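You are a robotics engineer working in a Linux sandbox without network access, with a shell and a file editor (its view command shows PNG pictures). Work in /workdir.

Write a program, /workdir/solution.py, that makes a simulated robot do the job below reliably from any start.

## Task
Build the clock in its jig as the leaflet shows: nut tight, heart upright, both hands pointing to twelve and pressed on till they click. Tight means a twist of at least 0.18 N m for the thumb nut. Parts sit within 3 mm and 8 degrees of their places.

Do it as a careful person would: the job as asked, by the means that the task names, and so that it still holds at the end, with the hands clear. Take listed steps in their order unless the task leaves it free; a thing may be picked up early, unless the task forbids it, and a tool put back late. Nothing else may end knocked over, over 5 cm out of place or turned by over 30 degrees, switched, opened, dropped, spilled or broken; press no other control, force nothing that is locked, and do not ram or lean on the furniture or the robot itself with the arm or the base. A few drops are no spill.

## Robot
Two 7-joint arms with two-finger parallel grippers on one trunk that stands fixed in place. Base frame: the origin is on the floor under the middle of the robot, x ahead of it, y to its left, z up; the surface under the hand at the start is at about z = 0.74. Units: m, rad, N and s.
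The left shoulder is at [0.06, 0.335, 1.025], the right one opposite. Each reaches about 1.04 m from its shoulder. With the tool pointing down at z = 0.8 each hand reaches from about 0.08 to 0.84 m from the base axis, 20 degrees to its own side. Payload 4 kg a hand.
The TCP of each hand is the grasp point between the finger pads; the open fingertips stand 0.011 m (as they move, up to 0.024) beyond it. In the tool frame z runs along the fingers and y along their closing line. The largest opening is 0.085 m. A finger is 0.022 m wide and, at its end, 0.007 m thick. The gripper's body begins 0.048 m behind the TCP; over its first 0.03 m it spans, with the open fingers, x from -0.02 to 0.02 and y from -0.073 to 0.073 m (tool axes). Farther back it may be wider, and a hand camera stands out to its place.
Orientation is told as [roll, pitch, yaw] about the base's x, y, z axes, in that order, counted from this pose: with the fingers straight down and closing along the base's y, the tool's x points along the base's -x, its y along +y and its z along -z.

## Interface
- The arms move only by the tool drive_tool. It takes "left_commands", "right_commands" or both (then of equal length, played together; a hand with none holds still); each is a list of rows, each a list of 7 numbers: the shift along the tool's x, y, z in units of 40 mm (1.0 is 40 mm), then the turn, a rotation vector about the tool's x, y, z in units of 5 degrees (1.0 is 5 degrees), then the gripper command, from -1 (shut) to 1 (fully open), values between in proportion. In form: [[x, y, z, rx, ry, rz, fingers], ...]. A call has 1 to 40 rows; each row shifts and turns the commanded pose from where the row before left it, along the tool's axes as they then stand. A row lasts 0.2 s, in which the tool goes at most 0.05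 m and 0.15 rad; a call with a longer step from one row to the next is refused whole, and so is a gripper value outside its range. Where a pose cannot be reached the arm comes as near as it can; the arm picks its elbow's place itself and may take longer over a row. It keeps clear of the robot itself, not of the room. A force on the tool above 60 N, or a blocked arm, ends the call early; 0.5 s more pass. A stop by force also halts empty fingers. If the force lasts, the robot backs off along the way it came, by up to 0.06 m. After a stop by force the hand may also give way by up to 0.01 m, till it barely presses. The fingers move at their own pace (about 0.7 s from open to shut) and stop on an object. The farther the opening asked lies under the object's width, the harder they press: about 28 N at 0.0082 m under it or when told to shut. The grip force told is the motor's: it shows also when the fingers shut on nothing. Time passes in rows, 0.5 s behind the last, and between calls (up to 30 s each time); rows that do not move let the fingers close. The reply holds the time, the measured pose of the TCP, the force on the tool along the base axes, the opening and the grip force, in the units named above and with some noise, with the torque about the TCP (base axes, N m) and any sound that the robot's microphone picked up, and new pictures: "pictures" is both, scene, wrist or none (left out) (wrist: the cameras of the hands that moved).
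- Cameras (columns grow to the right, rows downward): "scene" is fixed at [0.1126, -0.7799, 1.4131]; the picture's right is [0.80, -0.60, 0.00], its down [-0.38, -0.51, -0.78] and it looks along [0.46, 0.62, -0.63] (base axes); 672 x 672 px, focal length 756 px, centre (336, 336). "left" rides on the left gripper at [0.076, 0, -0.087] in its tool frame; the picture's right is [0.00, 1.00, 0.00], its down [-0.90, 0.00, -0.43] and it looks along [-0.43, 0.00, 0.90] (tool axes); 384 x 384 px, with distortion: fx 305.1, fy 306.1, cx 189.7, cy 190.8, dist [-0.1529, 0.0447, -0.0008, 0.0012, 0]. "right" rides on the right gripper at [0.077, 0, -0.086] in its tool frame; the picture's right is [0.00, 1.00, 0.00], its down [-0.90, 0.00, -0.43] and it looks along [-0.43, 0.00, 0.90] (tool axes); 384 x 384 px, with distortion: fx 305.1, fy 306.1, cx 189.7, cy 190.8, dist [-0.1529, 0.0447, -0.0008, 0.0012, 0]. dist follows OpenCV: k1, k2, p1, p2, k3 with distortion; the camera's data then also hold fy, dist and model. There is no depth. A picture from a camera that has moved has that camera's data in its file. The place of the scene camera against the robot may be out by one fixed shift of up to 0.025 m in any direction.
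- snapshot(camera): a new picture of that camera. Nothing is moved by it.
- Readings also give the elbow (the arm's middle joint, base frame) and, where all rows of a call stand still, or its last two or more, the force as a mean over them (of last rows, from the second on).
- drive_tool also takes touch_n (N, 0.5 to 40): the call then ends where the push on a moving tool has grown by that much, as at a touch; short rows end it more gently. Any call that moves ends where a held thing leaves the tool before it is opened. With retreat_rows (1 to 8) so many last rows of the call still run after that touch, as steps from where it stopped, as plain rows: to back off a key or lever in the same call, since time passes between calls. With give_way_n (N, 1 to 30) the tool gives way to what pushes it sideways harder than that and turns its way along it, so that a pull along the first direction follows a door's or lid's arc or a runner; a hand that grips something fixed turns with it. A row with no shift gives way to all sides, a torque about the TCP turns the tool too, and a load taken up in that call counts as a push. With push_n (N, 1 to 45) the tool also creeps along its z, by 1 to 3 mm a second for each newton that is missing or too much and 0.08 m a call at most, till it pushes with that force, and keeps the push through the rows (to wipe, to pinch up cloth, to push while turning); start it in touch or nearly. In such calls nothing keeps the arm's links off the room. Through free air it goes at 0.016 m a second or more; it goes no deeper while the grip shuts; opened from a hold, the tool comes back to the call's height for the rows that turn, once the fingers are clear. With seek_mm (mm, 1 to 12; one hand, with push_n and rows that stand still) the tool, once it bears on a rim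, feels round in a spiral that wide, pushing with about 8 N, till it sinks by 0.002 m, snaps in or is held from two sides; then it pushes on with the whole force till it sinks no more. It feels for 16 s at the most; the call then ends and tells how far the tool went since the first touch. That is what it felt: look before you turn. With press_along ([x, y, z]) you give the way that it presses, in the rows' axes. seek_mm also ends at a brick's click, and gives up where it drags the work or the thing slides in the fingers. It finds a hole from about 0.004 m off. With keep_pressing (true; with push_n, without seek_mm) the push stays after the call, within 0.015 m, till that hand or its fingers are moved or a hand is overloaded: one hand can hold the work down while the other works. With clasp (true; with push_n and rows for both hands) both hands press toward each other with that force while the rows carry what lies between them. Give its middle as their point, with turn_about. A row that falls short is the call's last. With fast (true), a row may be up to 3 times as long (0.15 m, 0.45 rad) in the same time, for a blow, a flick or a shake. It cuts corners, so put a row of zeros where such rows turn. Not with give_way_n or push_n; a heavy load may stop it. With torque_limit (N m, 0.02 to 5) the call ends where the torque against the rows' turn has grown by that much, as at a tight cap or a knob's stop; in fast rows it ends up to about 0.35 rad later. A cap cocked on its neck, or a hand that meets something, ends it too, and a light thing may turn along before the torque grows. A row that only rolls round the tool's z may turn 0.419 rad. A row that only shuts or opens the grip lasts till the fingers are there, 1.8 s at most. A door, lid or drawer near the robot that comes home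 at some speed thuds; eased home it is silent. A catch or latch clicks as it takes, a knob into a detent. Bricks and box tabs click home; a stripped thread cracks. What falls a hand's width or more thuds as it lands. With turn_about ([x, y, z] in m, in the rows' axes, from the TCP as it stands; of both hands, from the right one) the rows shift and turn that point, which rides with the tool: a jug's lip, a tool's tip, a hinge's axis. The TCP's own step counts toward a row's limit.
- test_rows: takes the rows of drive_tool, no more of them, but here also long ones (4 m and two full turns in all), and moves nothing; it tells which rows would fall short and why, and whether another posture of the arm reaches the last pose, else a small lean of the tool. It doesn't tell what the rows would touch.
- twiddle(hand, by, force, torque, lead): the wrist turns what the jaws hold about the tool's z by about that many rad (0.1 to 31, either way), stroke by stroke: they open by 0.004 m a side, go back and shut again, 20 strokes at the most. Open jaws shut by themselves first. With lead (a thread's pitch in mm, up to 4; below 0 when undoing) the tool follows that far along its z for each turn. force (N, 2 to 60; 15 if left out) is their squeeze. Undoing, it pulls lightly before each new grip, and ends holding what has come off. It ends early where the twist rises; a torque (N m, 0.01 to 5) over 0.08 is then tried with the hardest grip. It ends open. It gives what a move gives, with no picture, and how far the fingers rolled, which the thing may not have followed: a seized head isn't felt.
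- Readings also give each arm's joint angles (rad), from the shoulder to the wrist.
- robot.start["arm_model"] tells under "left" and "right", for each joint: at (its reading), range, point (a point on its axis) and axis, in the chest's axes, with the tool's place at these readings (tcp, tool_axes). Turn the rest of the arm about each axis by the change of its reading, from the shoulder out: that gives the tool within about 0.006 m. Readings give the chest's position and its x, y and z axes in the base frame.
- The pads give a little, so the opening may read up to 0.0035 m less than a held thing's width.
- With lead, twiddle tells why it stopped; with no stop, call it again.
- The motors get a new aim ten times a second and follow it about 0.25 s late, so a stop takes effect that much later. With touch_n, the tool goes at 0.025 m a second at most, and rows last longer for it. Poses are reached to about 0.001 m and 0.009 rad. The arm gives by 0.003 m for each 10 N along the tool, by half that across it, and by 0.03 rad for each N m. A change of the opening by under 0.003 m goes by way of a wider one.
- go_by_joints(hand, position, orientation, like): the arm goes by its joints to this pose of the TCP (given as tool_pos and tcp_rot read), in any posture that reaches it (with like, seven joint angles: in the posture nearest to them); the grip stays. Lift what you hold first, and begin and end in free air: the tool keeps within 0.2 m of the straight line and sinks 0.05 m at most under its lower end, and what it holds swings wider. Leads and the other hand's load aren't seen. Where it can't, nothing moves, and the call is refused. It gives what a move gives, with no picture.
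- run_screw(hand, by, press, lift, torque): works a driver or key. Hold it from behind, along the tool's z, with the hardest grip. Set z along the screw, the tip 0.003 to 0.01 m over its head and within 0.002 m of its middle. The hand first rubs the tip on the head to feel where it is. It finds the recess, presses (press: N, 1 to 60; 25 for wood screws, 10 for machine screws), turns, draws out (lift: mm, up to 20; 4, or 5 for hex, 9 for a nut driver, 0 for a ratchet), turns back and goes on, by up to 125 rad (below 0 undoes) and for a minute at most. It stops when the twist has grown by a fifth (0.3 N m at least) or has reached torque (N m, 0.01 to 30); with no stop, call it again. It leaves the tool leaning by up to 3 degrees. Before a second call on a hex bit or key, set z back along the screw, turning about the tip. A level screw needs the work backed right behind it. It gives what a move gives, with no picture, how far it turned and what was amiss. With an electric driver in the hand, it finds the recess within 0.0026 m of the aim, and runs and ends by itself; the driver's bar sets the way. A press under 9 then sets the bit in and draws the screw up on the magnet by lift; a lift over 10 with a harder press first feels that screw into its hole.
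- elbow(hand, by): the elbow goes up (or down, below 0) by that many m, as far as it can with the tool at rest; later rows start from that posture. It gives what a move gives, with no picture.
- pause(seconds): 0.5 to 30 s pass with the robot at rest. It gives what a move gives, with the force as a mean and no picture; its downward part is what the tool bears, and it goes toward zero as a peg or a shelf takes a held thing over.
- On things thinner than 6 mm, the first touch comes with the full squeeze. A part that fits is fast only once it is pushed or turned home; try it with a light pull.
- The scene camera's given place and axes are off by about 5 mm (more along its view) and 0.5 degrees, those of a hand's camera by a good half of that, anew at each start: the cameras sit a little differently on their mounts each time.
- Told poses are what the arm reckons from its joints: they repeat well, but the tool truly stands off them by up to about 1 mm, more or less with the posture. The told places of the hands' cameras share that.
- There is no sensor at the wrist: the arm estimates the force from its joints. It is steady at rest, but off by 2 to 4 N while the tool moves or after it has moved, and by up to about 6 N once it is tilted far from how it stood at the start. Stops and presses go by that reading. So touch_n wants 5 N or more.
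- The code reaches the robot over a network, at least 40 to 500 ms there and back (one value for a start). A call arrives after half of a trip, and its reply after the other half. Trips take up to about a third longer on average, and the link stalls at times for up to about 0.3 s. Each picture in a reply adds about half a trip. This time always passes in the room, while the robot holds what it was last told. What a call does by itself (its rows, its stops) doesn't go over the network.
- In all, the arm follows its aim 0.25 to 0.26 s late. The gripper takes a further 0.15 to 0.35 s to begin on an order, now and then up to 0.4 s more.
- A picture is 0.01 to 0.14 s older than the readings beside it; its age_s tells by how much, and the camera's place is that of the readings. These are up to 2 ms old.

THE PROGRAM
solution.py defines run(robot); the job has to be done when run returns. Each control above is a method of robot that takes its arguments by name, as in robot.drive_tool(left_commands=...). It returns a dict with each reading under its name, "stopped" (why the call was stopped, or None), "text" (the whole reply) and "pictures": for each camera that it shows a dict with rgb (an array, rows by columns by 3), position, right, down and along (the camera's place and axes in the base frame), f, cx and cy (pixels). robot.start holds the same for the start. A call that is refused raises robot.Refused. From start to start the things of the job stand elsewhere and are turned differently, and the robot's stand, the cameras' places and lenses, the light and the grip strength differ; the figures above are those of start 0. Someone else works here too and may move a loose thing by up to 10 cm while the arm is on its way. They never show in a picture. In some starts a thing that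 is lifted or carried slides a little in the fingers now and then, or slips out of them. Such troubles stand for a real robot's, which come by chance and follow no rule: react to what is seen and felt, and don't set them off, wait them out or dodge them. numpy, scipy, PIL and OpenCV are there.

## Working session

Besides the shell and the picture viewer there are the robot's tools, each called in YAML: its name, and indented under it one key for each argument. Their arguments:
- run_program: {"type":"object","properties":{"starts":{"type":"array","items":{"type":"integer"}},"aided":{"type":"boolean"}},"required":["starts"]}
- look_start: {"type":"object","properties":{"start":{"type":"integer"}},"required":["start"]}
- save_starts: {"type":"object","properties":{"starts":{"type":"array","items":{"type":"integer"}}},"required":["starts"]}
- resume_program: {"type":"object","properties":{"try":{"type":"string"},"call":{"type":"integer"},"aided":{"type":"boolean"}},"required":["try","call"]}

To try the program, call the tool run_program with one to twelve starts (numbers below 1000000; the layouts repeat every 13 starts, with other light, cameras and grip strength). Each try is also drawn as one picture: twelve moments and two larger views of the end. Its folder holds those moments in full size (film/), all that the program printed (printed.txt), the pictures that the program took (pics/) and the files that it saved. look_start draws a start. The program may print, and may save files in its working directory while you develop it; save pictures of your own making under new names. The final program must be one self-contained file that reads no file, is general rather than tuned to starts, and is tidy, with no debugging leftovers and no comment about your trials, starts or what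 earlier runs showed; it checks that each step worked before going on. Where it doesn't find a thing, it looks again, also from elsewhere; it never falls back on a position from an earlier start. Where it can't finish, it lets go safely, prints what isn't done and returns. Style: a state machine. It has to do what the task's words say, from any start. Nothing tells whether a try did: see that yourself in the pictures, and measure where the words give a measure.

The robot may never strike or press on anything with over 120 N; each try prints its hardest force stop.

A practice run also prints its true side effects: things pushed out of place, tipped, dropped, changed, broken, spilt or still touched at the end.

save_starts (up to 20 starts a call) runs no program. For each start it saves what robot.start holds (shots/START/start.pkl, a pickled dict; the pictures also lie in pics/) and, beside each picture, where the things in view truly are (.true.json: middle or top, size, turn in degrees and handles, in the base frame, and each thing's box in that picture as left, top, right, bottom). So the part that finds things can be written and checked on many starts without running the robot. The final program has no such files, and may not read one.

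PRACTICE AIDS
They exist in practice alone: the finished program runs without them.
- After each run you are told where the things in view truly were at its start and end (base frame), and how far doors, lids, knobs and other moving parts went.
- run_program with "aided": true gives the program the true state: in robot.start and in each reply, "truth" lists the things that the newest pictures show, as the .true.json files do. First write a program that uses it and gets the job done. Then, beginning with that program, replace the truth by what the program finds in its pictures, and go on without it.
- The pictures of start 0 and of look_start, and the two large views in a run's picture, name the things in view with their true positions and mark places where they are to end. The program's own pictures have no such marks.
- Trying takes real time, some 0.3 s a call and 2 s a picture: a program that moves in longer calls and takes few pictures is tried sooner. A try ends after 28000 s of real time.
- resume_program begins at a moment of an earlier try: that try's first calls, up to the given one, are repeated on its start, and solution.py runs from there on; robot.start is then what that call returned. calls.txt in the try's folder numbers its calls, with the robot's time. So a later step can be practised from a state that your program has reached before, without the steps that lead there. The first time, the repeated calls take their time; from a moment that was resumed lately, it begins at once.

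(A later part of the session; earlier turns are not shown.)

```bash
cd /workdir && cat src/30_vision.py src/35_fit.py
```

```text
# ---------------------------------------------------------------- vision

# Paints as (log red/green, log blue/green, least and most log brightness), relative to the table.
PAINTS = {
    "table": (0.0, 0.0, -0.7, 0.5), "white": (-0.25, 0.04, -0.1, 1.0), "black": (-0.21, 0.0, -3.0, -0.35),
    "wood": (-0.04, -0.36, -0.3, 0.6), "brown": (0.1, -0.21, -1.3, -0.2), "red": (0.72, 0.03, -0.9, 0.5),
    "orange": (0.27, -0.72, -0.4, 0.6), "brass": (-0.05, -0.9, -1.0, 0.5), "yellow": (-0.21, -0.95, -0.1, 0.7),
    "green": (-1.03, -0.5, -0.7, 0.5), "teal": (-1.2, 0.02, -0.7, 0.6), "blue": (-0.66, 0.5, -0.6, 0.6),
    "purple": (0.13, 0.66, -0.6, 0.6), "pink": (0.15, 0.18, -0.2, 0.7),
}
LABEL = {paint: number for number, paint in enumerate(PAINTS)}
WARM = ("orange", "brass", "yellow")


def paint_cost(tones, paint):
    """How unlike a paint each tone is."""
    red, blue, least, most = PAINTS[paint]
    light = tones[..., 2]
    depth = math.hypot(red, blue)
    c, s = (red / depth, blue / depth) if depth else (1.0, 0.0)
    along, across = 0.045 + 0.22 * depth, 0.045 + 0.07 * depth
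    u, v = tones[..., 0] - red, tones[..., 1] - blue
    if paint == "black":    # its dark sides mirror the table
        u = u - np.clip(u, 0, np.clip(-0.6 - light, 0, 0.3))
    return (((c * u + s * v) / along) ** 2 + ((c * v - s * u) / across) ** 2
            + ((light - np.clip(light, least, most)) / 0.1) ** 2 + 2 * math.log(along * across / 0.045 ** 2))


@cache
def gripper_shape(opening):
    """The fingers and the palm as the hand's camera sees them, in the tool frame."""
    half, tip = opening / 2 / MM, finger_tip(opening) / MM
    pieces = [("hand", box(-22, 22, -45, 45), [-90, -47])]
    for side in (1, -1):
        pieces.append(("hand", box(-11.3, 11.3, *sorted((side * (half + 0.2), side * (half + 8.5)))), [tip - 39, tip + 0.5]))
        pieces.append(("hand", box(-9, 9, *sorted((side * (half + 5), side * (half + 16)))), [tip - 40, tip - 12]))
        pieces.append(("hand", box(-16, 16, *sorted((side * (half - 1), side * (half + 32)))), [tip - 70, tip - 33]))
        pieces.append(("hand", box(-21, 21, *sorted((side * (half + 12), side * 78))), [tip - 90, tip - 42]))
    return Shape(*pieces)


def finger_tip(opening):
    """How far the fingertips stand beyond the TCP."""
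    return float(np.interp(opening, [0.0, 0.021, 0.032, 0.043, 0.054, 0.064, 0.075, 0.085],
                           [0.0240, 0.0242, 0.0236, 0.0225, 0.0207, 0.0184, 0.0153, 0.0117]))


class View:
    """A picture of a hand's camera, with the tool's pose and the correction of the camera's mount."""

    def __init__(self, picture, tool, opening, mount):
        self.rgb = np.asarray(picture["rgb"], np.float32)
        self.size = np.array(self.rgb.shape[1::-1])
        u, _, vt = np.linalg.svd(np.array([picture["right"], picture["down"], picture["along"]], float).T)
        self.told = frame(picture["position"], u @ vt)
        self.focal = np.array([picture["f"], picture.get("fy", picture["f"])], float)
        self.centre = np.array([picture["cx"], picture["cy"]], float)
        self.distortion = np.array(picture.get("dist", np.zeros(5)), float)
        self.tool, self.gripper, self.masks = tool, gripper_shape(round(opening, 4)), {}
        self.remount(mount)

    def remount(self, mount):
        self.pose = self.told @ frame(mount[:3], spin(mount[3:]))
        self.eye = self.pose[:3, 3]

    def project(self, points):
        local = (points - self.eye) @ self.pose[:3, :3]
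        flat = np.clip(local[..., :2] / np.maximum(local[..., 2:], 1e-3), -2, 2)
        x, y = flat[..., 0], flat[..., 1]
        k1, k2, p1, p2, k3 = self.distortion
        r = x * x + y * y
        gain = 1 + r * (k1 + r * (k2 + r * k3))
        return np.stack([x * gain + 2 * p1 * x * y + p2 * (r + 2 * x * x),
                         y * gain + p1 * (r + 2 * y * y) + 2 * p2 * x * y], -1) * self.focal + self.centre

    def rays(self, pixels):
        pixels = np.asarray(pixels, float)
        matrix = np.array([[self.focal[0], 0, self.centre[0]], [0, self.focal[1], self.centre[1]], [0, 0, 1]])
        flat = cv2.undistortPoints(pixels.reshape(-1, 1, 2), matrix, self.distortion).reshape(pixels.shape)
        return unit(np.concatenate([flat, np.ones_like(flat[..., :1])], -1) @ self.pose[:3, :3].T)

    def at_height(self, pixels, z):
        rays = self.rays(pixels)
        return self.eye + rays * (z - self.eye[2]) / np.minimum(rays[..., 2:], -0.05)

    def shows(self, points, others=(), border=3):
        """Whether points lie in the picture and behind neither the gripper nor the other bodies."""
        pixels = self.project(points)
        seen = ((pixels >= border) & (pixels <= self.size - 1 - border)).all(1)
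        for shape, pose in ((self.gripper, self.tool), *others):
            back = inverse(pose)
            seen &= ~shape.hides(apply(back, self.eye), apply(back, points), 0.2 * MM)
        return seen

    def silhouette(self, shape, pose, paints=None):
        mask = np.zeros(self.rgb.shape[:2], np.uint8)
        for paint, corners in zip(shape.paints, shape.corners):
            if paints is None or paint in paints:
                outline = np.int32(np.round(self.project(apply(pose, corners)) * 16))
                cv2.fillConvexPoly(mask, cv2.convexHull(outline), 1, cv2.LINE_8, 4)
        return mask > 0

    @cached_property
    def free(self):
        """The pixels that the gripper leaves free."""
        return cv2.dilate(np.uint8(self.silhouette(self.gripper, self.tool)), np.ones((3, 3))) == 0

    @cached_property
    def tones(self):
        """Log chroma and log brightness of each pixel, relative to the table around it."""
        level = np.log(cv2.GaussianBlur(self.rgb, (0, 0), 0.7) + 3)
        chroma = level[..., ::2] - level[..., 1:2]
        table = (np.abs(chroma - [0.26, -0.02]) < [0.16, 0.14]).all(2) & (level[..., 1] > math.log(70)) & self.free
        if table.sum() < 200:
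            table = self.free
        table &= np.linalg.norm(chroma - np.median(chroma[table], 0), axis=2) < 0.07
        small = cv2.resize(np.dstack([level * table[..., None], table]).astype(np.float32), (48, 48),
                           interpolation=cv2.INTER_AREA)
        small = cv2.GaussianBlur(small, (0, 0), 5) + 0.02 * small.mean((0, 1))
        level = level - cv2.resize(small[..., :3] / (small[..., 3:] + 1e-9), tuple(map(int, self.size)))
        return np.dstack([level[..., 0] - level[..., 1], level[..., 2] - level[..., 1], level.max(2)])

    @cached_property
    def costs(self):
        return {paint: paint_cost(self.tones, paint) for paint in PAINTS}

    @cached_property
    def labels(self):
        return np.where(self.free, np.argmin(list(self.costs.values()), 0), -1)

    def painted(self, *paints):
        return np.isin(self.labels, [LABEL[paint] for paint in paints])

    def mask(self, paint):
        """1 where a paint is seen, the warm paints taken as one; with None, where anything is."""
        if paint not in self.masks:
            seen = self.free if paint is None else self.painted(*WARM) if paint in WARM else self.painted(paint)
            self.masks[paint] = np.float32(seen)
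        return self.masks[paint]


def find_edges(view, shape, pose, reach, others=()):
    """Search the picture across each edge of the body, up to reach pixels to either side.

    Gives the body's edge points, the edges' normals in the picture, the pixels found and their weights.
    """
    eye = apply(inverse(pose), view.eye)
    spacing = max(1.5 * norm(eye) / view.focal[0], np.ptp(shape.points, axis=0).max() / 90)
    edge, fraction = shape.edges(eye, spacing)
    local = shape.on_edges(edge, fraction)
    seen = view.shows(apply(pose, local), others, reach + 2)
    edge, local = edge[seen], local[seen]
    if not len(edge):
        return local, np.zeros((0, 2)), np.zeros((0, 2)), np.zeros(0)
    pixels = view.project(apply(pose, local))
    step = 0.1 * MM * unit(shape.ends[edge, 1] - shape.ends[edge, 0])
    tangent = unit(view.project(apply(pose, local + step)) - pixels)
    normal = tangent[:, ::-1] * [1, -1]
    offsets = np.arange(-reach - 1.5, reach + 1.6, 0.5)
    profile = 0
    for aside in (-1, 0, 1):
        grid = np.float32(pixels[:, None] + normal[:, None] * offsets[:, None] + aside * tangent[:, None])
        profile = profile + cv2.remap(view.rgb, grid[..., 0], grid[..., 1], cv2.INTER_CUBIC) / 3
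    slope = np.linalg.norm(profile[:, 4:] - profile[:, :-4], axis=2)
    before, here, after, offsets = slope[:, :-2], slope[:, 1:-1], slope[:, 2:], offsets[3:-3]
    peaks = np.where((here >= before) & (here >= after), here, 0)
    best = np.arange(len(edge)), (peaks * np.exp(-0.5 * (offsets / reach) ** 2)).argmax(1)
    bend = np.minimum(before[best] - 2 * here[best] + after[best], -1e-6)
    offset = offsets[best[1]] + 0.5 * np.clip(0.5 * (before[best] - after[best]) / bend, -1, 1)
    return local, normal, pixels + normal * offset[:, None], np.clip((peaks[best] - 6) / 30, 0, 1)


def fit(shape, pose, views, slack, reaches=(5, 3, 2, 1.5), axes=None, others=(), mount=None):
    """Move a body until its edges lie on those in the views.

    slack is how far the pose may be out: mm along and degrees about the axes (the base's unless given).
    With mount, the camera's mount is fitted as well, in place. Gives the pose and the share of edges that agree.
    """
    axes = np.eye(3) if axes is None else axes
    pivot = apply(pose, shape.middle)
    scale = np.r_[np.multiply(slack, [MM] * 3 + [DEG] * 3), np.repeat([4 * MM, 0.35 * DEG], 3) * (mount is not None)]
    loose = np.flatnonzero(scale)
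    state = np.zeros(12)
    if mount is not None:
        state[6:] = mount / scale[6:]

    def moved(state):
        change = state * scale
        if mount is not None:
            for view in views:
                view.remount(change[6:])
        return frame(pivot + axes @ change[:3], spin(axes @ change[3:6])) @ frame(-pivot) @ pose

    def misses(state):
        now = moved(state)
        return np.concatenate([((view.project(apply(now, local)) - pixels) * normal).sum(1)
                               for view, (local, normal, pixels, _) in zip(views, found)])

    for reach in reaches:
        found = [find_edges(view, shape, moved(state), reach, others) for view in views]
        strength = np.concatenate([f[3] for f in found])
        if strength.sum() < 5:
            return pose, 0.0
        miss = misses(state)
        slopes = np.array([misses(state + 1e-3 * np.eye(12)[k]) - miss for k in loose]).T / 1e-3
        step = np.zeros(len(loose))
        for _ in range(5):
            weighted = slopes.T * strength / (1 + ((miss + slopes @ step) / (0.3 * reach)) ** 2)
            step = -np.linalg.solve(weighted @ slopes + np.eye(len(loose)), weighted @ miss + state[loose])
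        state[loose] += step
    agree = float(np.mean((np.abs(misses(state)) < 0.8) * np.minimum(3 * strength, 1)))
    if mount is not None:
        mount[:] = (state * scale)[6:]
    return moved(state), agree


def likeness(view, shape, pose, window=0):
    """How well the colours of a view match a small body: the overlap, 0 to 1, and the best pixel within the window."""
    paint = shape.paints[0]
    outlines = [view.project(apply(pose, corners)) for corners in shape.corners]
    margin = max(2, round(6 * MM * view.focal[0] / norm(view.eye - pose[:3, 3])))
    low = np.floor(np.vstack(outlines).min(0)).astype(int) - margin
    size = np.ceil(np.vstack(outlines).max(0)).astype(int) + margin - low
    centre = view.project(pose[:3, 3])
    if size.max() > view.size[0]:
        return 0.0, centre
    drawing = np.zeros(size[::-1], np.uint8)
    depth = [norm(apply(pose, corners.mean(0)) - view.eye) for corners in shape.corners]
    for index in np.argsort(depth)[::-1]:
        shade = {paint: 1, "wood": 2}.get(shape.paints[index], 3)
        cv2.fillConvexPoly(drawing, cv2.convexHull(np.int32((outlines[index] - low) * 16)), shade, cv2.LINE_8, 4)
    around = (cv2.distanceTransform(np.uint8(drawing == 0), cv2.DIST_L2, 3) <= margin) & (drawing == 0)
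    shift = np.float32([[1, 0, window - low[0]], [0, 1, window - low[1]]])
    own, wood, free = (cv2.warpAffine(mask, shift, tuple(map(int, size + 2 * window)))
                       for mask in (view.mask(paint), view.mask("wood"), view.mask(None)))

    def count(mask, region):
        return cv2.matchTemplate(mask, np.float32(region), cv2.TM_CCORR)

    hit = count(own, drawing == 1) + count(wood, drawing == 2) + count(free - own, drawing == 3)
    total = np.maximum(count(free, drawing > 0), 0.5 * (drawing > 0).sum()) + count(own, around)
    _, best, _, place = cv2.minMaxLoc(hit / (total + 1e-6))
    return best, centre + place - window


def rested(shape, turn, x, y, z):
    """The pose in which a body, so turned, lies on height z with its first piece over (x, y)."""
    middle = turn @ shape.middle
    return frame((x - middle[0], y - middle[1], z - (shape.points @ turn[2]).min()), turn)


def search_pose(part, views, spot, floors):
    """Find how a part lies near a spot, on one of the floors, from views of which the first looks down."""
    shape, top = part.shape, views[0]
    window = round((8 * MM + 0.5 * np.ptp(shape.points, axis=0).max()) * top.focal[0] / (top.eye[2] - floors[0]))
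    trials = []
    for floor, rest in itertools.product(floors, part.rests):
        period = part.period if abs(rest[2, 2]) > 0.99 else TURN
        for yaw in np.arange(0, max(period, 1e-3) - 1e-6, 12 * DEG):
            pose = rested(shape, spin(Z * yaw) @ rest, *spot, floor)
            score, pixel = likeness(top, shape, pose, window=window)
            pose[:3, 3] = top.at_height(pixel, pose[2, 3])
            trials.append((score, pose))
    trials.sort(key=lambda trial: -trial[0])
    trials = [(score + sum(likeness(view, shape, pose, window=2)[0] for view in views[1:]), pose)
              for score, pose in trials[:60]]
    trials.sort(key=lambda trial: -trial[0])
    results, tried = [], []
    for _, pose in trials:
        if len(tried) < 5 and all(part.difference(pose, other) > 28 * DEG for other in tried):
            tried.append(pose)
            pose, agree = settle(part, pose, views)
            score = np.mean([likeness(view, shape, pose)[0] for view in views])
            results.append((score + 0.3 * agree + 0.02 * (lean(pose) < DEG), score, agree, pose))
    return max(results, key=lambda result: result[0])[1:]


def settle(part, pose, views):
    """Fit a resting part freely, then set it exactly level where it nearly is."""
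    twist = 12 if part.period else 0
    pose, agree = fit(part.shape, pose, views, (3, 3, 2, 8, 8, twist), (4, 3, 2, 1.5), axes=pose[:3, :3] if not twist else None)
    for level in (0, 90 * DEG, 180 * DEG):
        if abs(lean(pose) - level) < 9 * DEG:
            middle = apply(pose, part.shape.middle)
            turn = spin(unit(np.cross(Z, pose[:3, 2])) * (level - lean(pose)))
            pose = frame(middle, turn) @ frame(-middle) @ pose
            pose, agree = fit(part.shape, pose, views, (2, 2, 1, 0, 0, 8), (2, 1.5))
    return pose, agree



def dial_yaw(pose, views):
    """The turn at which the dial's holes, the one for the pin too, lie on the darkest places of the views."""
    disc = np.vstack([ring(1.8, corners=6), [0, 0]])
    holes = np.array([hour_place(hour) for hour in range(12)] + [[-46, 0]] * 3)
    points = np.c_[(holes[:, None] + disc).reshape(-1, 2), np.full(len(holes) * len(disc), 10)] * MM
    yaws = np.arange(360) * DEG
    places = np.array([apply(upright(*pose[:3, 3], yaw), points) for yaw in yaws])
    darkness = 0
    for view in views:
        pixels = np.float32(view.project(places))
        dark = np.float32(np.clip(-view.tones[..., 2], 0, 0.8) * view.free)
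        darkness = darkness + cv2.remap(dark, pixels[..., 0], pixels[..., 1], cv2.INTER_LINEAR).sum(1)
    return yaws[darkness.argmax()]


def fit_dial(spot, views, mount=None):
    """The pose of a dial that lies near a spot, and the share of its edges that agree."""
    pose, _ = fit(PLAIN_DIAL, frame(spot), views, (12, 12, 1, 0, 0, 0), (16, 12, 8, 5, 3, 2), mount=mount)
    pose = upright(*pose[:3, 3], dial_yaw(pose, views))
    return fit(DIAL, pose, views, (3, 3, 1, 0, 0, 2), (4, 3, 2, 1.5), mount=mount)


def paint_of(view, shape, pose):
    """The paint that a body's first piece is most like in a view."""
    inside = cv2.erode(np.uint8(view.silhouette(shape, pose, shape.paints[:1]) & view.free), np.ones((5, 5))) > 0
    tone = np.median(view.tones[inside], axis=0) if inside.any() else np.zeros(3)
    return min(PAINTS, key=lambda paint: paint_cost(tone, paint))


def find_hold(part, hold, view):
    """How a part sits in the fingers now, wherever it has slid: its pose in the tool frame, and the agreement."""
    axes, held = spin(Z * (azimuth(view.tool[:3, 1]) - 90 * DEG)), view.tool @ hold
    pivot = apply(held, part.shape.middle)
    twists = (0, -11, 11) if part.kind in ("dial", "hand") or part.shape is HEART else (0,)
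    results = []
    for sink, pitch, twist in itertools.product((0, 4, 8, 12), (0, -10, 10), twists):
        start = frame(pivot - sink * MM * Z, spin(axes[:, 1] * pitch * DEG) @ spin(held[:3, 2] * twist * DEG)) @ frame(-pivot) @ held
        slack = (1 if part.shape.radius > 0.04 else 0.1, 0.6, 3, 1, 5, 6 if len(twists) > 1 else 1)
        pose, agree = fit(part.shape, start, [view], slack, (10, 6, 3, 2, 1.5), axes=axes)
        slide = norm(apply(pose, part.shape.middle) - pivot) / MM + 0.5 * part.difference(pose, held) / DEG
        colour = 0 if part.kind == "dial" else likeness(view, part.shape, pose)[0]
        results.append((agree + 0.5 * colour - 0.01 * min(slide, 8), agree, pose))
    _, agree, pose = max(results, key=lambda result: result[0])
    return inverse(view.tool) @ pose, agree
```

```bash
cd /workdir && cat src/40_bench.py src/50_arm.py
```

```text
# ---------------------------------------------------------------- the table

class Bench:
    """A map of the paints on the table in 1 mm cells, and the bodies known to stand on it."""

    CORNER, CELLS = np.array([0.15, -0.9]), np.array([1000, 1600])
    PLANE = 12 * MM         # height at which pictures are laid on the map
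    LOOSE = 25 * MM         # no small loose part is taller
    FLAT = 14 * MM          # no loose wooden plate is taller

    def __init__(self, top):
        self.top = top
        self.jig = self.leaflet = None
        self.built = {}     # the pose of each part that is in the clock
        self.tallest = 62 * MM      # of the loose things
        self.wipe()

    def wipe(self):
        self.labels = np.full(self.CELLS, -1, np.int8)
        self.slant = np.full(self.CELLS, np.inf, np.float32)
        self.distances = None

    def cell(self, points):
        cells = np.clip(np.round((np.asarray(points)[..., :2] - self.CORNER) / MM).astype(int), 0, self.CELLS - 1)
        return cells[..., 0], cells[..., 1]

    def place(self, cells):
        return self.CORNER + np.asarray(cells) * MM

    def bodies(self):
        return [(JIG, self.jig)] + [(part.shape, pose) for part, pose in self.built.items()]

    def add(self, view, without=(), grace=0.35):
        """Lay a view on the map where it looks down about as steeply as the one before."""
        labels = view.labels.astype(np.int8)

        def cover(shape, pose, label, paints=None):
            labels[(cv2.dilate(np.uint8(view.silhouette(shape, pose, paints)), np.ones((7, 7))) > 0) & view.free] = label

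        if self.leaflet is not None:
            cover(LEAFLET, self.leaflet, -1)
            for shape, pose in self.bodies():
                cover(shape, pose, LABEL["wood"], set(shape.paints) - {"wood"})
        for shape, pose in without:
            cover(shape, pose, LABEL["table"])
        height = view.eye[2] - self.top - self.PLANE
        (i0, i1), (j0, j1) = self.cell(view.eye + np.array([[-0.8], [0.8]]) * height)
        grid = self.place(np.stack(np.mgrid[i0:i1 + 1, j0:j1 + 1], -1))
        pixels = np.float32(view.project(np.dstack([grid, np.full(grid.shape[:2], self.top + self.PLANE)])))
        seen = cv2.remap(np.float32(labels), pixels[..., 0], pixels[..., 1], cv2.INTER_NEAREST, borderValue=-1)
        slant = np.linalg.norm(grid - view.eye[:2], axis=2) / height
        window = np.s_[i0:i1 + 1, j0:j1 + 1]
        newer = (seen >= 0) & (slant < np.minimum(self.slant[window] + grace, 0.8))
        self.labels[window][newer], self.slant[window][newer] = seen[newer], slant[newer]
        self.distances = None

    def erase(self, shape, pose):
        """Take a body off the map, with the rest of any small patch that it belongs to."""
        mask = np.zeros(self.CELLS, np.uint8)
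        for corners in shape.corners:
            cv2.fillConvexPoly(mask, cv2.convexHull(np.int32(np.c_[self.cell(apply(pose, corners))][:, ::-1])), 1)
        self.labels[cv2.dilate(mask, np.ones((13, 13))) > 0] = LABEL["table"]
        self.distances = None

    def painted(self, *paints):
        return np.uint8(np.isin(self.labels, [LABEL[paint] for paint in paints]))

    def find_plate(self, shape, period):
        """Where the map best shows a large wooden body standing free: (score, pose)."""
        step, reach = 4, 30
        wood, table, white, yellow = (cv2.resize(np.float32(self.painted(*paints)), None, fx=1 / step, fy=1 / step,
                                                 interpolation=cv2.INTER_AREA)
                                      for paints in (("wood",), ("table",), ("white",), WARM))
        best = (-1.0, None)
        for yaw in np.arange(-period / 2, period / 2 + 1e-6, 4 * DEG):
            drawing = np.zeros((2 * reach + 1,) * 2, np.uint8)
            for paint, corners in zip(shape.paints, shape.corners):
                outline = (corners @ spin(Z * yaw).T)[:, 1::-1] / (step * MM) + reach
                shade = {"wood": 1, "white": 2, "yellow": 3}.get(paint, 1)
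                cv2.fillConvexPoly(drawing, cv2.convexHull(np.int32(outline * 16)), shade, cv2.LINE_8, 4)
            around = (cv2.dilate(drawing, np.ones((7, 7))) > 0) & (drawing == 0)
            terms = [(wood, drawing == 1, 2.0), (white, drawing == 2, 0.5), (yellow, drawing == 3, 0.5), (table, around, 1.0)]
            terms = [term for term in terms if term[1].any()]
            score = sum(cv2.filter2D(mask, -1, np.float32(region) * weight / region.sum()) for mask, region, weight in terms)
            _, peak, _, (j, i) = cv2.minMaxLoc(score / sum(term[2] for term in terms))
            if peak > best[0]:
                best = peak, upright(*self.place((np.array([i, j]) + 0.5) * step), self.top, yaw)
        return best

    def spots(self, part):
        """Places where the map shows the part's paint, those most like it first."""
        family = WARM if part.paint in WARM else (part.paint,)
        mask = cv2.morphologyEx(self.painted(*family), cv2.MORPH_OPEN, np.ones((5, 5)))
        count, blobs, stats, middles = cv2.connectedComponentsWithStats(mask)
        size = np.ptp(part.shape.points[:, :2], axis=0).max() / MM
        found = []
        for number in range(1, count):
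            j, i, width, height, area = stats[number]
            window = np.s_[max(i - 8, 0):i + height + 8, max(j - 8, 0):j + width + 8]
            blob, labels = blobs[window] == number, self.labels[window]
            beside = labels[(cv2.dilate(np.uint8(blob), np.ones((13, 13))) > 0) & ~blob & (labels >= 0)]
            if not 60 < area < 9000 or not len(beside) or np.mean(beside == LABEL["table"]) < 0.2 > np.mean(beside == LABEL["wood"]):
                continue
            length = 2 * cv2.minEnclosingCircle(np.float32(np.argwhere(blob)))[1]
            doubt = abs(math.log(length / (size + 5))) + 0.3 * (1 - np.mean(labels[blob] == LABEL[part.paint]))
            if doubt < 0.75:
                found.append((doubt + 0.3 * np.mean(beside != LABEL["table"]), self.place(middles[number][::-1])))
        return [place for _, place in sorted(found, key=lambda spot: spot[0])]

    def floors(self, spot):
        """Heights of the surfaces on which something near a spot may lie."""
        i, j = self.cell(spot)
        wood = np.mean(self.labels[max(i - 25, 0):i + 26, max(j - 25, 0):j + 26] == LABEL["wood"]) > 0.25
        over_jig = norm(spot - self.jig[:2, 3]) < 0.11
        return [self.top + h * MM for h in ([0] if not wood else [0, 10, 36.3] if over_jig else [0, 14])]

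    def room(self):
        """Distance of each cell from the loose parts, and from flat wooden things."""
        if self.distances is None:
            loose = np.uint8((self.labels > LABEL["white"]) & (self.labels != LABEL["wood"]))
            flat = cv2.circle(self.painted("wood"), tuple(map(int, self.cell(self.jig[:2, 3])))[::-1], 125, 0, -1)
            self.distances = [cv2.distanceTransform(1 - cv2.morphologyEx(mask, cv2.MORPH_OPEN, np.ones((4, 4))),
                                                    cv2.DIST_L2, 5) * MM for mask in (loose, flat)]
        return self.distances

    def open_spots(self, radius, near, shoulder):
        """Places in the open and in easy reach of a shoulder, for something of that radius: (cost, place)."""
        other = cv2.morphologyEx(1 - self.painted("table"), cv2.MORPH_OPEN, np.ones((5, 5)))
        places = np.mgrid[0.36:0.74:0.01, -0.62:0.2:0.01].reshape(2, -1).T
        room = np.minimum(cv2.distanceTransform(1 - other, cv2.DIST_L2, 5)[self.cell(places)] * MM,
                          np.linalg.norm(places - self.jig[:2, 3], axis=1) - 0.11) - radius
        cost = (20 * np.maximum(0.06 - room, 0) + 200 * np.maximum(0.02 - room, 0) + 1.5 * np.linalg.norm(places - near, axis=1)
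                + 30 * np.maximum(np.abs(np.linalg.norm(places - shoulder[:2], axis=1) - 0.53) - 0.1, 0))
        spots = []
        for _ in range(6):
            spots.append((cost.min(), places[cost.argmin()]))
            cost = np.where(np.linalg.norm(places - spots[-1][1], axis=1) < 0.08, np.inf, cost)
        return spots

    def clearance(self, points, enough):
        """How near the points come to anything on the table; a gap that is enough counts as wide
        toward the table and toward bodies whose place is known well."""
        height, cells = points[:, 2] - self.top, self.cell(points)
        gap = height.min()
        for shape, pose in self.bodies():
            local = apply(inverse(pose), points)
            near = ((local > shape.points.min(0) - 0.01) & (local < shape.points.max(0) + 0.01)).all(1)
            if near.any():
                gap = min(gap, shape.gaps(local[near]).min())
        loose, flat = self.room()
        return min(gap * 0.008 / enough, np.maximum(loose[cells], height - self.LOOSE).min(),
                   np.maximum(flat[cells], (height - self.FLAT) * 0.008 / enough).min(),
                   BEHIND_LEAFLET.gaps(apply(inverse(self.leaflet), points)).min() - 0.004)

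    def headroom(self, points):
        """How far the points are above everything, taken broadly, and from the leaflet."""
        if self.jig is None:
            return points[:, 2].min() - self.top - 0.2
        skyline = np.full(len(points), self.top + self.tallest)
        for shape, pose in self.bodies():
            near = np.linalg.norm(points[:, :2] - pose[:2, 3], axis=1) < shape.radius + 0.025
            skyline[near] = np.maximum(skyline[near], pose[2, 3] + shape.points[:, 2].max())
        return min((points[:, 2] - skyline).min(), BEHIND_LEAFLET.gaps(apply(inverse(self.leaflet), points)).min())


# ---------------------------------------------------------------- the arms
# A stance is [x, y, z, yaw, tilt] of the tool. Its closing line is always level, a tilt above zero
# raises the camera's side, and the yaw is unwrapped so that it follows the last joint.

DOWN = np.diag([-1.0, 1.0, -1.0])
CAMERA = np.array([0.0765, 0, -0.0865])
CAMERA_TILT = 25.5 * DEG        # with this tilt the camera looks straight down
WIDE = 0.085
SHUT = 0.0


class Trouble(Exception):
    """Something did not go as planned."""


def tool_pose(stance):
    x, y, z, yaw, tilt = stance
    c, s, ct, st = math.cos(yaw), math.sin(yaw), math.cos(tilt), math.sin(tilt)
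    return np.array([[-c * ct, -s, -c * st, x], [-s * ct, c, -s * st, y], [st, 0, -ct, z], [0, 0, 0, 1]])


def raised(stance, height):
    return stance + np.array([0, 0, height, 0, 0])


def hull_points(x0, x1, y0, y1, z0, z1, spacing):
    """Points on the surface of a box; sizes in mm."""
    axes = [np.linspace(a, b, math.ceil(abs(b - a) / spacing) + 1) for a, b in ((x0, x1), (y0, y1), (z0, z1))]
    grid = np.stack(np.meshgrid(*axes), -1).reshape(-1, 3)
    return grid[((grid == [x0, y0, z0]) | (grid == [x1, y1, z1])).any(1)] * MM


@cache
def hand_points(opening):
    """Points that wrap the fingers, the gripper's body, the wrist and the camera, in the tool frame."""
    half, tip = opening / 2 / MM, finger_tip(opening) / MM
    finger = np.vstack([hull_points(-11, 11, half, half + 7.5, tip - 12, tip, 6),
                        hull_points(-11, 11, half, half + 14, tip - 36, tip - 14, 11),
                        hull_points(-15, 15, half, half + 30, tip - 56, tip - 37, 15)])
    camera = hull_points(-24, 24, -24, 24, -30, 3, 16) @ spin(-Y * CAMERA_TILT).T + CAMERA
    wrist = [np.c_[ring(48, corners=12), np.full(12, z)] * MM for z in range(-300, -75, 30)]
    return np.vstack([finger, finger * [1, -1, 1], camera, *wrist, hull_points(-20, 20, -73, 73, -78, -48, 20),
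                      hull_points(45, 90, -48, 48, -195, -150, 45), hull_points(-75, -45, -25, 25, -150, -100, 25)])


class Arm:
    def __init__(self, robot, side, bench):
        self.robot, self.side, self.bench = robot, side, bench
        self.sign = 1 if side == "left" else -1
        model = robot.start["arm_model"][side]
        shoulder, elbow, wrist = (np.array(model["point"][joint]) for joint in (1, 3, 5))
        self.shoulder = np.array(robot.start["chest position"]) + shoulder @ np.array(robot.start["chest axes"])
        self.upper, self.fore, self.hand = norm(elbow - shoulder), norm(wrist - elbow), norm(model["tcp"] - wrist)
        self.mount = np.zeros(6)
        self.asked = WIDE
        self.shyness = 0.3 * (side == "left")
        self.calibrated = False
        self.load = np.zeros((0, 3))    # points of what is carried, in the tool frame
        self.read(robot.start)
        self.aim, self.doubt = self.tool.copy(), 1.0
        self.stance = self.stance_of(self.tool, -self.sign * robot.start[side + "_joint angles"][6])
        self.home = np.array([0.36, self.sign * 0.52, 1.02, self.sign * 200 * DEG, 0])

    def read(self, reply):
        self.reply = reply
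        self.tool = frame(reply[self.side + "_tool_pos"],
                          Rotation.from_euler("xyz", reply[self.side + "_tcp_rot"]).as_matrix() @ DOWN)
        self.opening = reply[self.side + "_opening"]

    def stance_of(self, tool, twist=0.0):
        """The stance of a tool pose, with the last joint within half a turn of a twist."""
        yaw, tilt = azimuth(tool[:3, 1]) - 90 * DEG, math.atan2(tool[2, 0], -tool[2, 2])
        middle = azimuth(tool[:3, 3] - self.hand * tool[:3, 2] - self.shoulder) + self.sign * 180 * DEG + twist
        return np.r_[tool[:3, 3], middle + wrap(yaw - middle), tilt]

    def strain(self, stance):
        """How awkward a stance is for the arm: 0 is easy, and from 1 on it is out of reach."""
        tool = tool_pose(stance)
        span = tool[:3, 3] - self.hand * tool[:3, 2] - self.shoulder
        length, bearing = norm(span), azimuth(span)
        spare = self.upper + self.fore - length
        if spare < 0.006 or norm(span[:2]) < 0.24 or tool[0, 3] < 0.22:
            return math.inf
        slope = math.asin(span[2] / length) - math.acos((self.fore ** 2 + length ** 2 - self.upper ** 2) / (2 * self.fore * length))
        forearm = math.cos(slope) * heading(bearing) + math.sin(slope) * Z
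        bend = math.acos(np.clip(forearm @ tool[:3, 2], -1, 1))
        twist = stance[3] - bearing - self.sign * 180 * DEG
        swerve = math.asin(np.clip(tool[:3, 2] @ heading(bearing + 90 * DEG) / max(math.sin(bend), 0.5), -1, 1))
        return max(0.0, (0.04 - spare) / 0.034, (0.36 - length) / 0.07, (bend - 90 * DEG) / (22 * DEG),
                   (abs(twist) + 0.7 * abs(swerve) - 110 * DEG) / (55 * DEG))

    def points(self, stance, opening=None):
        opening = round(max(self.asked, self.opening) if opening is None else opening, 3)
        return apply(tool_pose(stance), np.vstack([hand_points(opening), self.load]))

    def free(self, stance, margin, most):
        return self.strain(stance) < most and self.bench.headroom(self.points(stance)) >= margin

    def above(self, stance, least):
        """The lowest free stance that is at least so far above another."""
        for height in np.arange(least, 0.15, 0.005):
            if self.bench.headroom(self.points(raised(stance, height))) >= 0.01:
                break
        return raised(stance, height)

    def drive(self, stances, opening=None, still=0, picture=False, **options):
        """Send the tool through stances, a row each, and then stand still for some rows."""
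        if opening is not None:
            self.asked = opening
        grip = float(np.clip(2 * self.asked / WIDE - 1, -1, 1))
        rows, before = [], self.aim.copy()
        for stance in stances:
            step = inverse(self.aim) @ tool_pose(stance)
            rows.append([*map(float, step[:3, 3] / 0.04), *map(float, spin_vector(step[:3, :3]) / (5 * DEG)), grip])
            self.aim, self.stance = tool_pose(stance), np.array(stance)
        rows += [[0.0] * 6 + [grip]] * still
        while rows:
            batch, rows = rows[:40], rows[40:]
            self.read(self.robot.drive_tool(**{self.side + "_commands": batch}, **options,
                                            pictures="wrist" if picture and not rows else "none"))
            if self.reply["stopped"]:
                break
        miss = self.tool[:3, 3] - self.aim[:3, 3]
        if self.reply["stopped"] or "push_n" in options or norm(miss) > 3 * MM:
            self.resync()
            return False
        if norm(before[:3, 3] - self.aim[:3, 3]) > 2 * MM:
            # Each move lands a little off its aim, so the aim itself is averaged from the landings.
            self.doubt /= 1 + self.doubt
            self.aim[:3, 3] += self.doubt * miss
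        return True

    def resync(self):
        """Take the tool's place as the aim, after a call that ended elsewhere than asked."""
        stance = self.stance_of(self.tool)
        stance[3] = self.stance[3] + wrap(stance[3] - self.stance[3])
        turned = norm(spin_vector(self.aim[:3, :3].T @ self.tool[:3, :3])) > 0.015
        self.aim = frame(self.tool[:3, 3], (self.tool if turned else self.aim)[:3, :3])
        self.stance, self.doubt = (stance if turned else np.r_[stance[:3], self.stance[3:]]), 1.0

    def line(self, goal, step=0.03, turn=0.1):
        """Stances on the straight way to a goal, easing in and out."""
        return eased([self.stance, goal], step, turn)

    def grip(self, opening):
        self.drive([], opening, still=1)

    def lower(self, goal):
        """Go down slowly to a stance or to the first touch; gives how far above the stance the tool is then."""
        self.drive(self.line(goal, 4 * MM), touch_n=6)
        return self.tool[2, 3] - goal[2]

    def press(self, force, **options):
        """Push straight down."""
        self.drive([], still=4, push_n=force, press_along=[float(v) for v in -self.aim[2, :3]], **options)

    def route(self, goal):
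        """Stances on a way to a goal that stays in reach and low, but above everything."""
        change = goal - self.stance
        share = np.linspace(0, 1, 8 + round(norm(change[:3]) / 0.02 + norm(change[3:]) / 0.25))[:, None]
        direct = self.stance + change * share
        arch = np.minimum(1, 5 * np.minimum(share, 1 - share))
        inward = unit(self.shoulder[:2] + [0.38, 0] - direct[:, :2])
        margin = min(0.008, *(self.bench.headroom(self.points(end)) - 2 * MM for end in (self.stance, goal)))
        most = max(1, self.strain(self.stance) + 0.05)
        apart = np.abs(share - share.T) * len(share)
        for pull in (0, 0.03, 0.07, -0.06, 0.12, 0.2):
            way = direct + arch * np.c_[inward * pull, np.zeros((len(share), 3))]
            for _ in range(3):
                lack = np.array([margin - self.bench.headroom(self.points(stance)) for stance in way])
                if lack.max() <= 0:
                    break
                way[1:-1, 2] += np.maximum(np.where(lack > 0, lack + 2 * MM, 0) - 0.012 * np.maximum(apart - 1, 0), 0).max(1)[1:-1]
            if all(self.free(stance, margin, most) for stance in way[1:-1]):
                return way
        return None

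    def travel(self, goal, opening=None, picture=False):
        way = self.route(goal)
        if way is None:
            hub = np.r_[self.shoulder[:2] + [0.42, -self.sign * 0.1], 0.96, (self.stance[3] + goal[3]) / 2, 0]
            way = self.route(hub)
            if way is None or not self.drive(eased(way)) or (way := self.route(goal)) is None:
                raise Trouble(f"the {self.side} arm finds no way")
        pace = (0.022, 0.11) if len(self.load) else (0.042, 0.135)
        if not self.drive(eased(way, *pace), opening, still=int(picture), picture=picture):
            raise Trouble(f"the {self.side} arm stopped on its way: {self.reply['stopped']}")
        return self.view() if picture else None

    def view(self):
        return View(self.reply["pictures"][self.side], self.tool, self.opening, self.mount)

    def viewpoint(self, target, distance, twist=0.0, tilt=CAMERA_TILT):
        """The free stance nearest to the wanted twist and tilt from which the camera looks at a target."""
        ahead = azimuth(target - self.shoulder) + self.sign * 180 * DEG
        changes = itertools.product(range(-120, 121, 15), range(-45, 46, 5), (0, 0.03, 0.07))
        for turn, tip, back in sorted(changes, key=lambda c: abs(c[0]) / 6 + abs(c[1]) + 300 * c[2]):
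            stance = np.array([0, 0, 0, ahead + twist + turn * DEG, tilt + tip * DEG])
            sight = CAMERA + spin(-Y * (CAMERA_TILT - 3 * DEG)) @ Z * (distance + back)
            stance[:3] = target - tool_pose(stance)[:3, :3] @ sight
            if self.free(stance, 0.015, 0.85):
                return stance, abs(turn) / 6 + abs(tip) + 300 * back
        return None, math.inf

    def look(self, target, distance, twist=0.0, tilt=CAMERA_TILT):
        stance, _ = self.viewpoint(target, distance, twist, tilt)
        if stance is None:
            raise Trouble(f"the {self.side} arm cannot look at {np.round(target, 2)}")
        return self.travel(stance, None if len(self.load) else WIDE, picture=True)


def eased(way, step=0.03, turn=0.1):
    """Stances along a way, no more than a step and a turn apart, starting and ending slowly."""
    way = np.array(way)
    legs = np.diff(way, axis=0)
    rows = np.r_[0, np.cumsum(np.maximum(np.linalg.norm(legs[:, :3], axis=1) / step,
                                         np.linalg.norm(legs[:, 3:], axis=1) / turn) + 1e-9)]
    count = math.ceil(rows[-1]) + 2
    pace = np.minimum(np.minimum(np.arange(count) + 0.7, count - 0.3 - np.arange(count)) / 2, 1)
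    marks = np.cumsum(pace) / pace.sum() * rows[-1]
    return np.array([np.interp(marks, rows, column) for column in way.T]).T
```

```bash
cd /workdir && cat src/60_plan.py
```

```text
# ---------------------------------------------------------------- planning

PAD = 11 * MM               # half the width of a finger
ABOVE_FLOOR = 1.6 * MM      # the fingertips stay so far above what lies under them
TILTS = np.array([-35, -25, -12, 0, 12, 22, 32, 42, 55, 65]) * DEG


@dataclass
class Move:
    """How a part is to be taken and where it is to be put."""

    cost: float
    arm: Arm
    grip: Grip
    grasp: np.ndarray       # the stance in which the fingers close
    hold: np.ndarray        # the part's pose in the tool frame
    width: float
    put_tilt: float
    final: bool             # whether it goes to its seat or onto the table
    opening: float = WIDE
    put: np.ndarray = None  # the stance in which the fingers open again


def closing_yaws(grip, pose):
    """Yaws of the tool whose closing line crosses a part as the grip wants it."""
    if grip.angle is not None:
        lines = [pose[:3, :3] @ heading(grip.angle * DEG)]
    elif abs(pose[2, 2]) > 0.997:
        lines = [heading(angle * DEG) for angle in range(0, 180, 15)]
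    else:
        lines = [unit(np.cross(Z, pose[:3, 2]))]
    return [azimuth(line) + side * 90 * DEG for line in lines if abs(line[2]) < 0.3 for side in (1, -1)]


def upright_tilt(turn):
    """The tool's tilt at which a part, so turned in the tool frame, stands upright."""
    return math.atan2(turn[0, 2], -turn[2, 2])


def pad_places(part, grip, turn, tilt, put_tilt, final):
    """Ways to set the pads on a part that is so turned in the tool frame: (cost, its origin there, its width).

    The fingertips keep off what lies under them when it is taken, and when it is seated or stood up.
    """
    low, high = part.span(grip, turn)
    touch = np.c_[np.tile(grip.anchor, (24, 1)), np.linspace(*grip.band, 24)] * MM @ turn.T
    middle = touch.mean(0)
    floors = []
    for angle, raised_by in [(tilt, part.kind == "dial"), (put_tilt, final)][:1 + (final or part.kind == "peg")]:
        up = [math.sin(angle), 0, -math.cos(angle)] @ turn
        under = grip.band[0] * MM if raised_by else (part.shape.points @ up).min()
        floors.append((math.sin(angle), math.cos(angle), under + ABOVE_FLOOR))
    for offset in (0, -3, 3, -6, 6):
        x = middle[0] + offset * MM
        tip = min(middle[2] + 9 * MM, *((x * s - PAD * abs(s) - floor) / c for s, c, floor in floors))
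        share = np.mean((np.abs(touch[:, 0] - x) < PAD - 2 * MM) & (touch[:, 2] < tip))
        if share * np.ptp(grip.band) > 5:
            origin = np.array([-x, -(low + high) / 2, finger_tip(high - low) - tip])
            yield 2.5 * max(0, 0.85 - share) + 0.04 * abs(offset) + 1.5 * (not grip.seats), origin, high - low


def placing(arm, hold, goal, yaw, tilt):
    """The stance of that yaw and tilt which brings the origin of a held part to a point."""
    tool = tool_pose([0, 0, 0, yaw, tilt])
    tool[:3, 3] = goal - tool[:3, :3] @ hold[:3, 3]
    return arm.stance_of(tool)


def seatings(arm, part, hold, seat):
    """All stances that bring a held part to its seat."""
    tilt = upright_tilt(hold)
    yaw = azimuth(seat[:3, 0]) - azimuth((tool_pose([0, 0, 0, 0, tilt]) @ hold)[:3, 0])
    return [placing(arm, hold, seat[:3, 3], yaw + turn, tilt) for turn in np.arange(0, TURN - 0.01, part.period or 15 * DEG)]


def effort(arm, stance):
    """The cost of working in a stance; infinite if it, or the way up from it, is out of reach."""
    strain = max(arm.strain(stance), arm.strain(raised(stance, 0.06)))
    twist = stance[3] - azimuth(stance[:3] - arm.shoulder) - arm.sign * 180 * DEG
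    return 1.5 * strain ** 2 + 0.06 * twist ** 2 + 0.6 * stance[4] ** 2 if strain < 0.97 else math.inf


class Planner:
    """Chooses the arm and the stances with which a part is taken and put."""

    def __init__(self, arms, bench):
        self.arms, self.bench = arms, bench
        self.failed = []    # stances in which taking something went wrong

    def crowding(self, stance, opening):
        """The cost of the hand's nearness to other things in a stance."""
        gap = self.bench.clearance(apply(tool_pose(raised(stance, 2.5 * MM)), hand_points(round(opening, 3))), 3.5 * MM)
        return 0.0 if gap > 0.008 else 12 * ((0.008 - gap) / 0.008) ** 4

    def grasps(self, part, pose, final):
        """The ways to take a part, as moves that have no end yet."""
        for grip in part.grips:
            for yaw, tilt in itertools.product(closing_yaws(grip, pose) if grip.seats or not final else (), TILTS):
                axes = tool_pose([0, 0, 0, yaw, tilt])[:3, :3]
                turn = axes.T @ pose[:3, :3]
                for more, put_tilt in self.put_tilts(part, turn, final):
                    for cost, origin, width in pad_places(part, grip, turn, tilt, put_tilt, final):
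                        for arm in self.arms:
                            grasp = arm.stance_of(frame(pose[:3, 3] - axes @ origin, axes))
                            again = sum(norm(grasp[:2] - old[:2]) < 0.02 and norm(wrap(grasp[3:] - old[3:])) < 0.3
                                        for old in self.failed)
                            yield Move(cost + more + effort(arm, grasp) + arm.shyness + 2 * again,
                                       arm, grip, grasp, frame(origin, turn), width, put_tilt, final)

    @staticmethod
    def put_tilts(part, turn, final):
        """Tilts with which a part, so turned in the tool frame, may be put, and the cost of what is then left to do."""
        standing = upright_tilt(turn)
        if final:
            return [(0, standing)] if part.tilts[0] - 5 < standing / DEG < part.tilts[1] + 5 else []
        options = []
        for cost, wanted, basin in ((0, standing, part.basin), (4, standing + 90 * DEG, 12), (4, standing - 90 * DEG, 12)):
            tilt = np.clip(wrap(wanted), TILTS[0] - 3 * DEG, TILTS[-1])
            if abs(wrap(wanted - tilt)) < basin * DEG:
                options.append((cost + 2 * abs(wrap(wanted - tilt)), tilt))
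        return options

    def table_puts(self, part, move, spots):
        """Stances that set a held part down at one of the spots, with their costs."""
        arm, hand = move.arm, hand_points(round(move.width + 6 * MM, 3))
        for yaw in np.arange(12) * 30 * DEG:
            tool = tool_pose([0, 0, 0, yaw, move.put_tilt])
            pose = tool @ move.hold
            fall = max(0.0, apply(pose, part.shape.points)[:, 2].min() - apply(tool, hand)[:, 2].min() + MM)
            for cost, spot in spots if fall < (MM if part.kind == "peg" else 15 * MM) else ():
                goal = rested(part.shape, pose[:3, :3], *spot, self.bench.top + fall)
                stance = placing(arm, move.hold, goal[:3, 3], yaw, move.put_tilt)
                bearing = azimuth(goal[:3, 3] - self.arms[0].shoulder)
                if lean(goal) > 60 * DEG:
                    cost += 2 * wrap(azimuth(-goal[:3, 2]) - bearing) ** 2
                elif part.kind in ("movement", "hand"):
                    cost += 0.3 * wrap(azimuth(goal[:3, 0]) - bearing) ** 2
                yield cost + effort(arm, stance) + 50 * fall, stance

    def best_put(self, move, puts, limit):
        """The cheapest of the puts with the room for the hand counted in, if it costs less than the limit."""
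        best = None
        for cost, put in sorted(puts, key=lambda option: option[0]):
            if cost >= limit:
                break
            cost += self.crowding(put, move.width + 6 * MM)
            if cost < limit:
                best, limit = (cost, put), cost - 0.05
        return best

    def cheapest(self, part, moves, puts, limit):
        best = None
        for move in sorted(moves, key=lambda move: move.cost):
            if move.cost >= limit:
                break
            crowding, move.opening = min((self.crowding(move.grasp, opening) + extra, opening) for opening, extra in
                                         ((min(move.width + 9 * MM, WIDE), 0.0), (move.width + 5 * MM, 0.3)))
            move.cost += crowding
            if move.cost >= limit or gripper_shape(round(move.opening, 3)).gaps(apply(move.hold, part.shape.wire)).min() < MM:
                continue
            if option := self.best_put(move, puts(move), limit - move.cost):
                move.cost, move.put = move.cost + option[0], option[1]
                best, limit = move, move.cost - 0.1
        return best

    def to_seat(self, part, pose, seat, limit):
        """The best way to bring a part straight to its seat, if there is one."""
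        def puts(move):
            return [(effort(move.arm, stance), stance) for stance in seatings(move.arm, part, move.hold, seat)]

        return self.cheapest(part, self.grasps(part, pose, True), puts, limit)

    def to_table(self, part, pose, limit):
        """The best way to set a part down in the open, nearer to upright or handier than it lies now."""
        spots = self.bench.open_spots(part.shape.radius, pose[:2, 3], self.arms[0].shoulder)
        return self.cheapest(part, self.grasps(part, pose, False), lambda move: self.table_puts(part, move, spots), limit)
```

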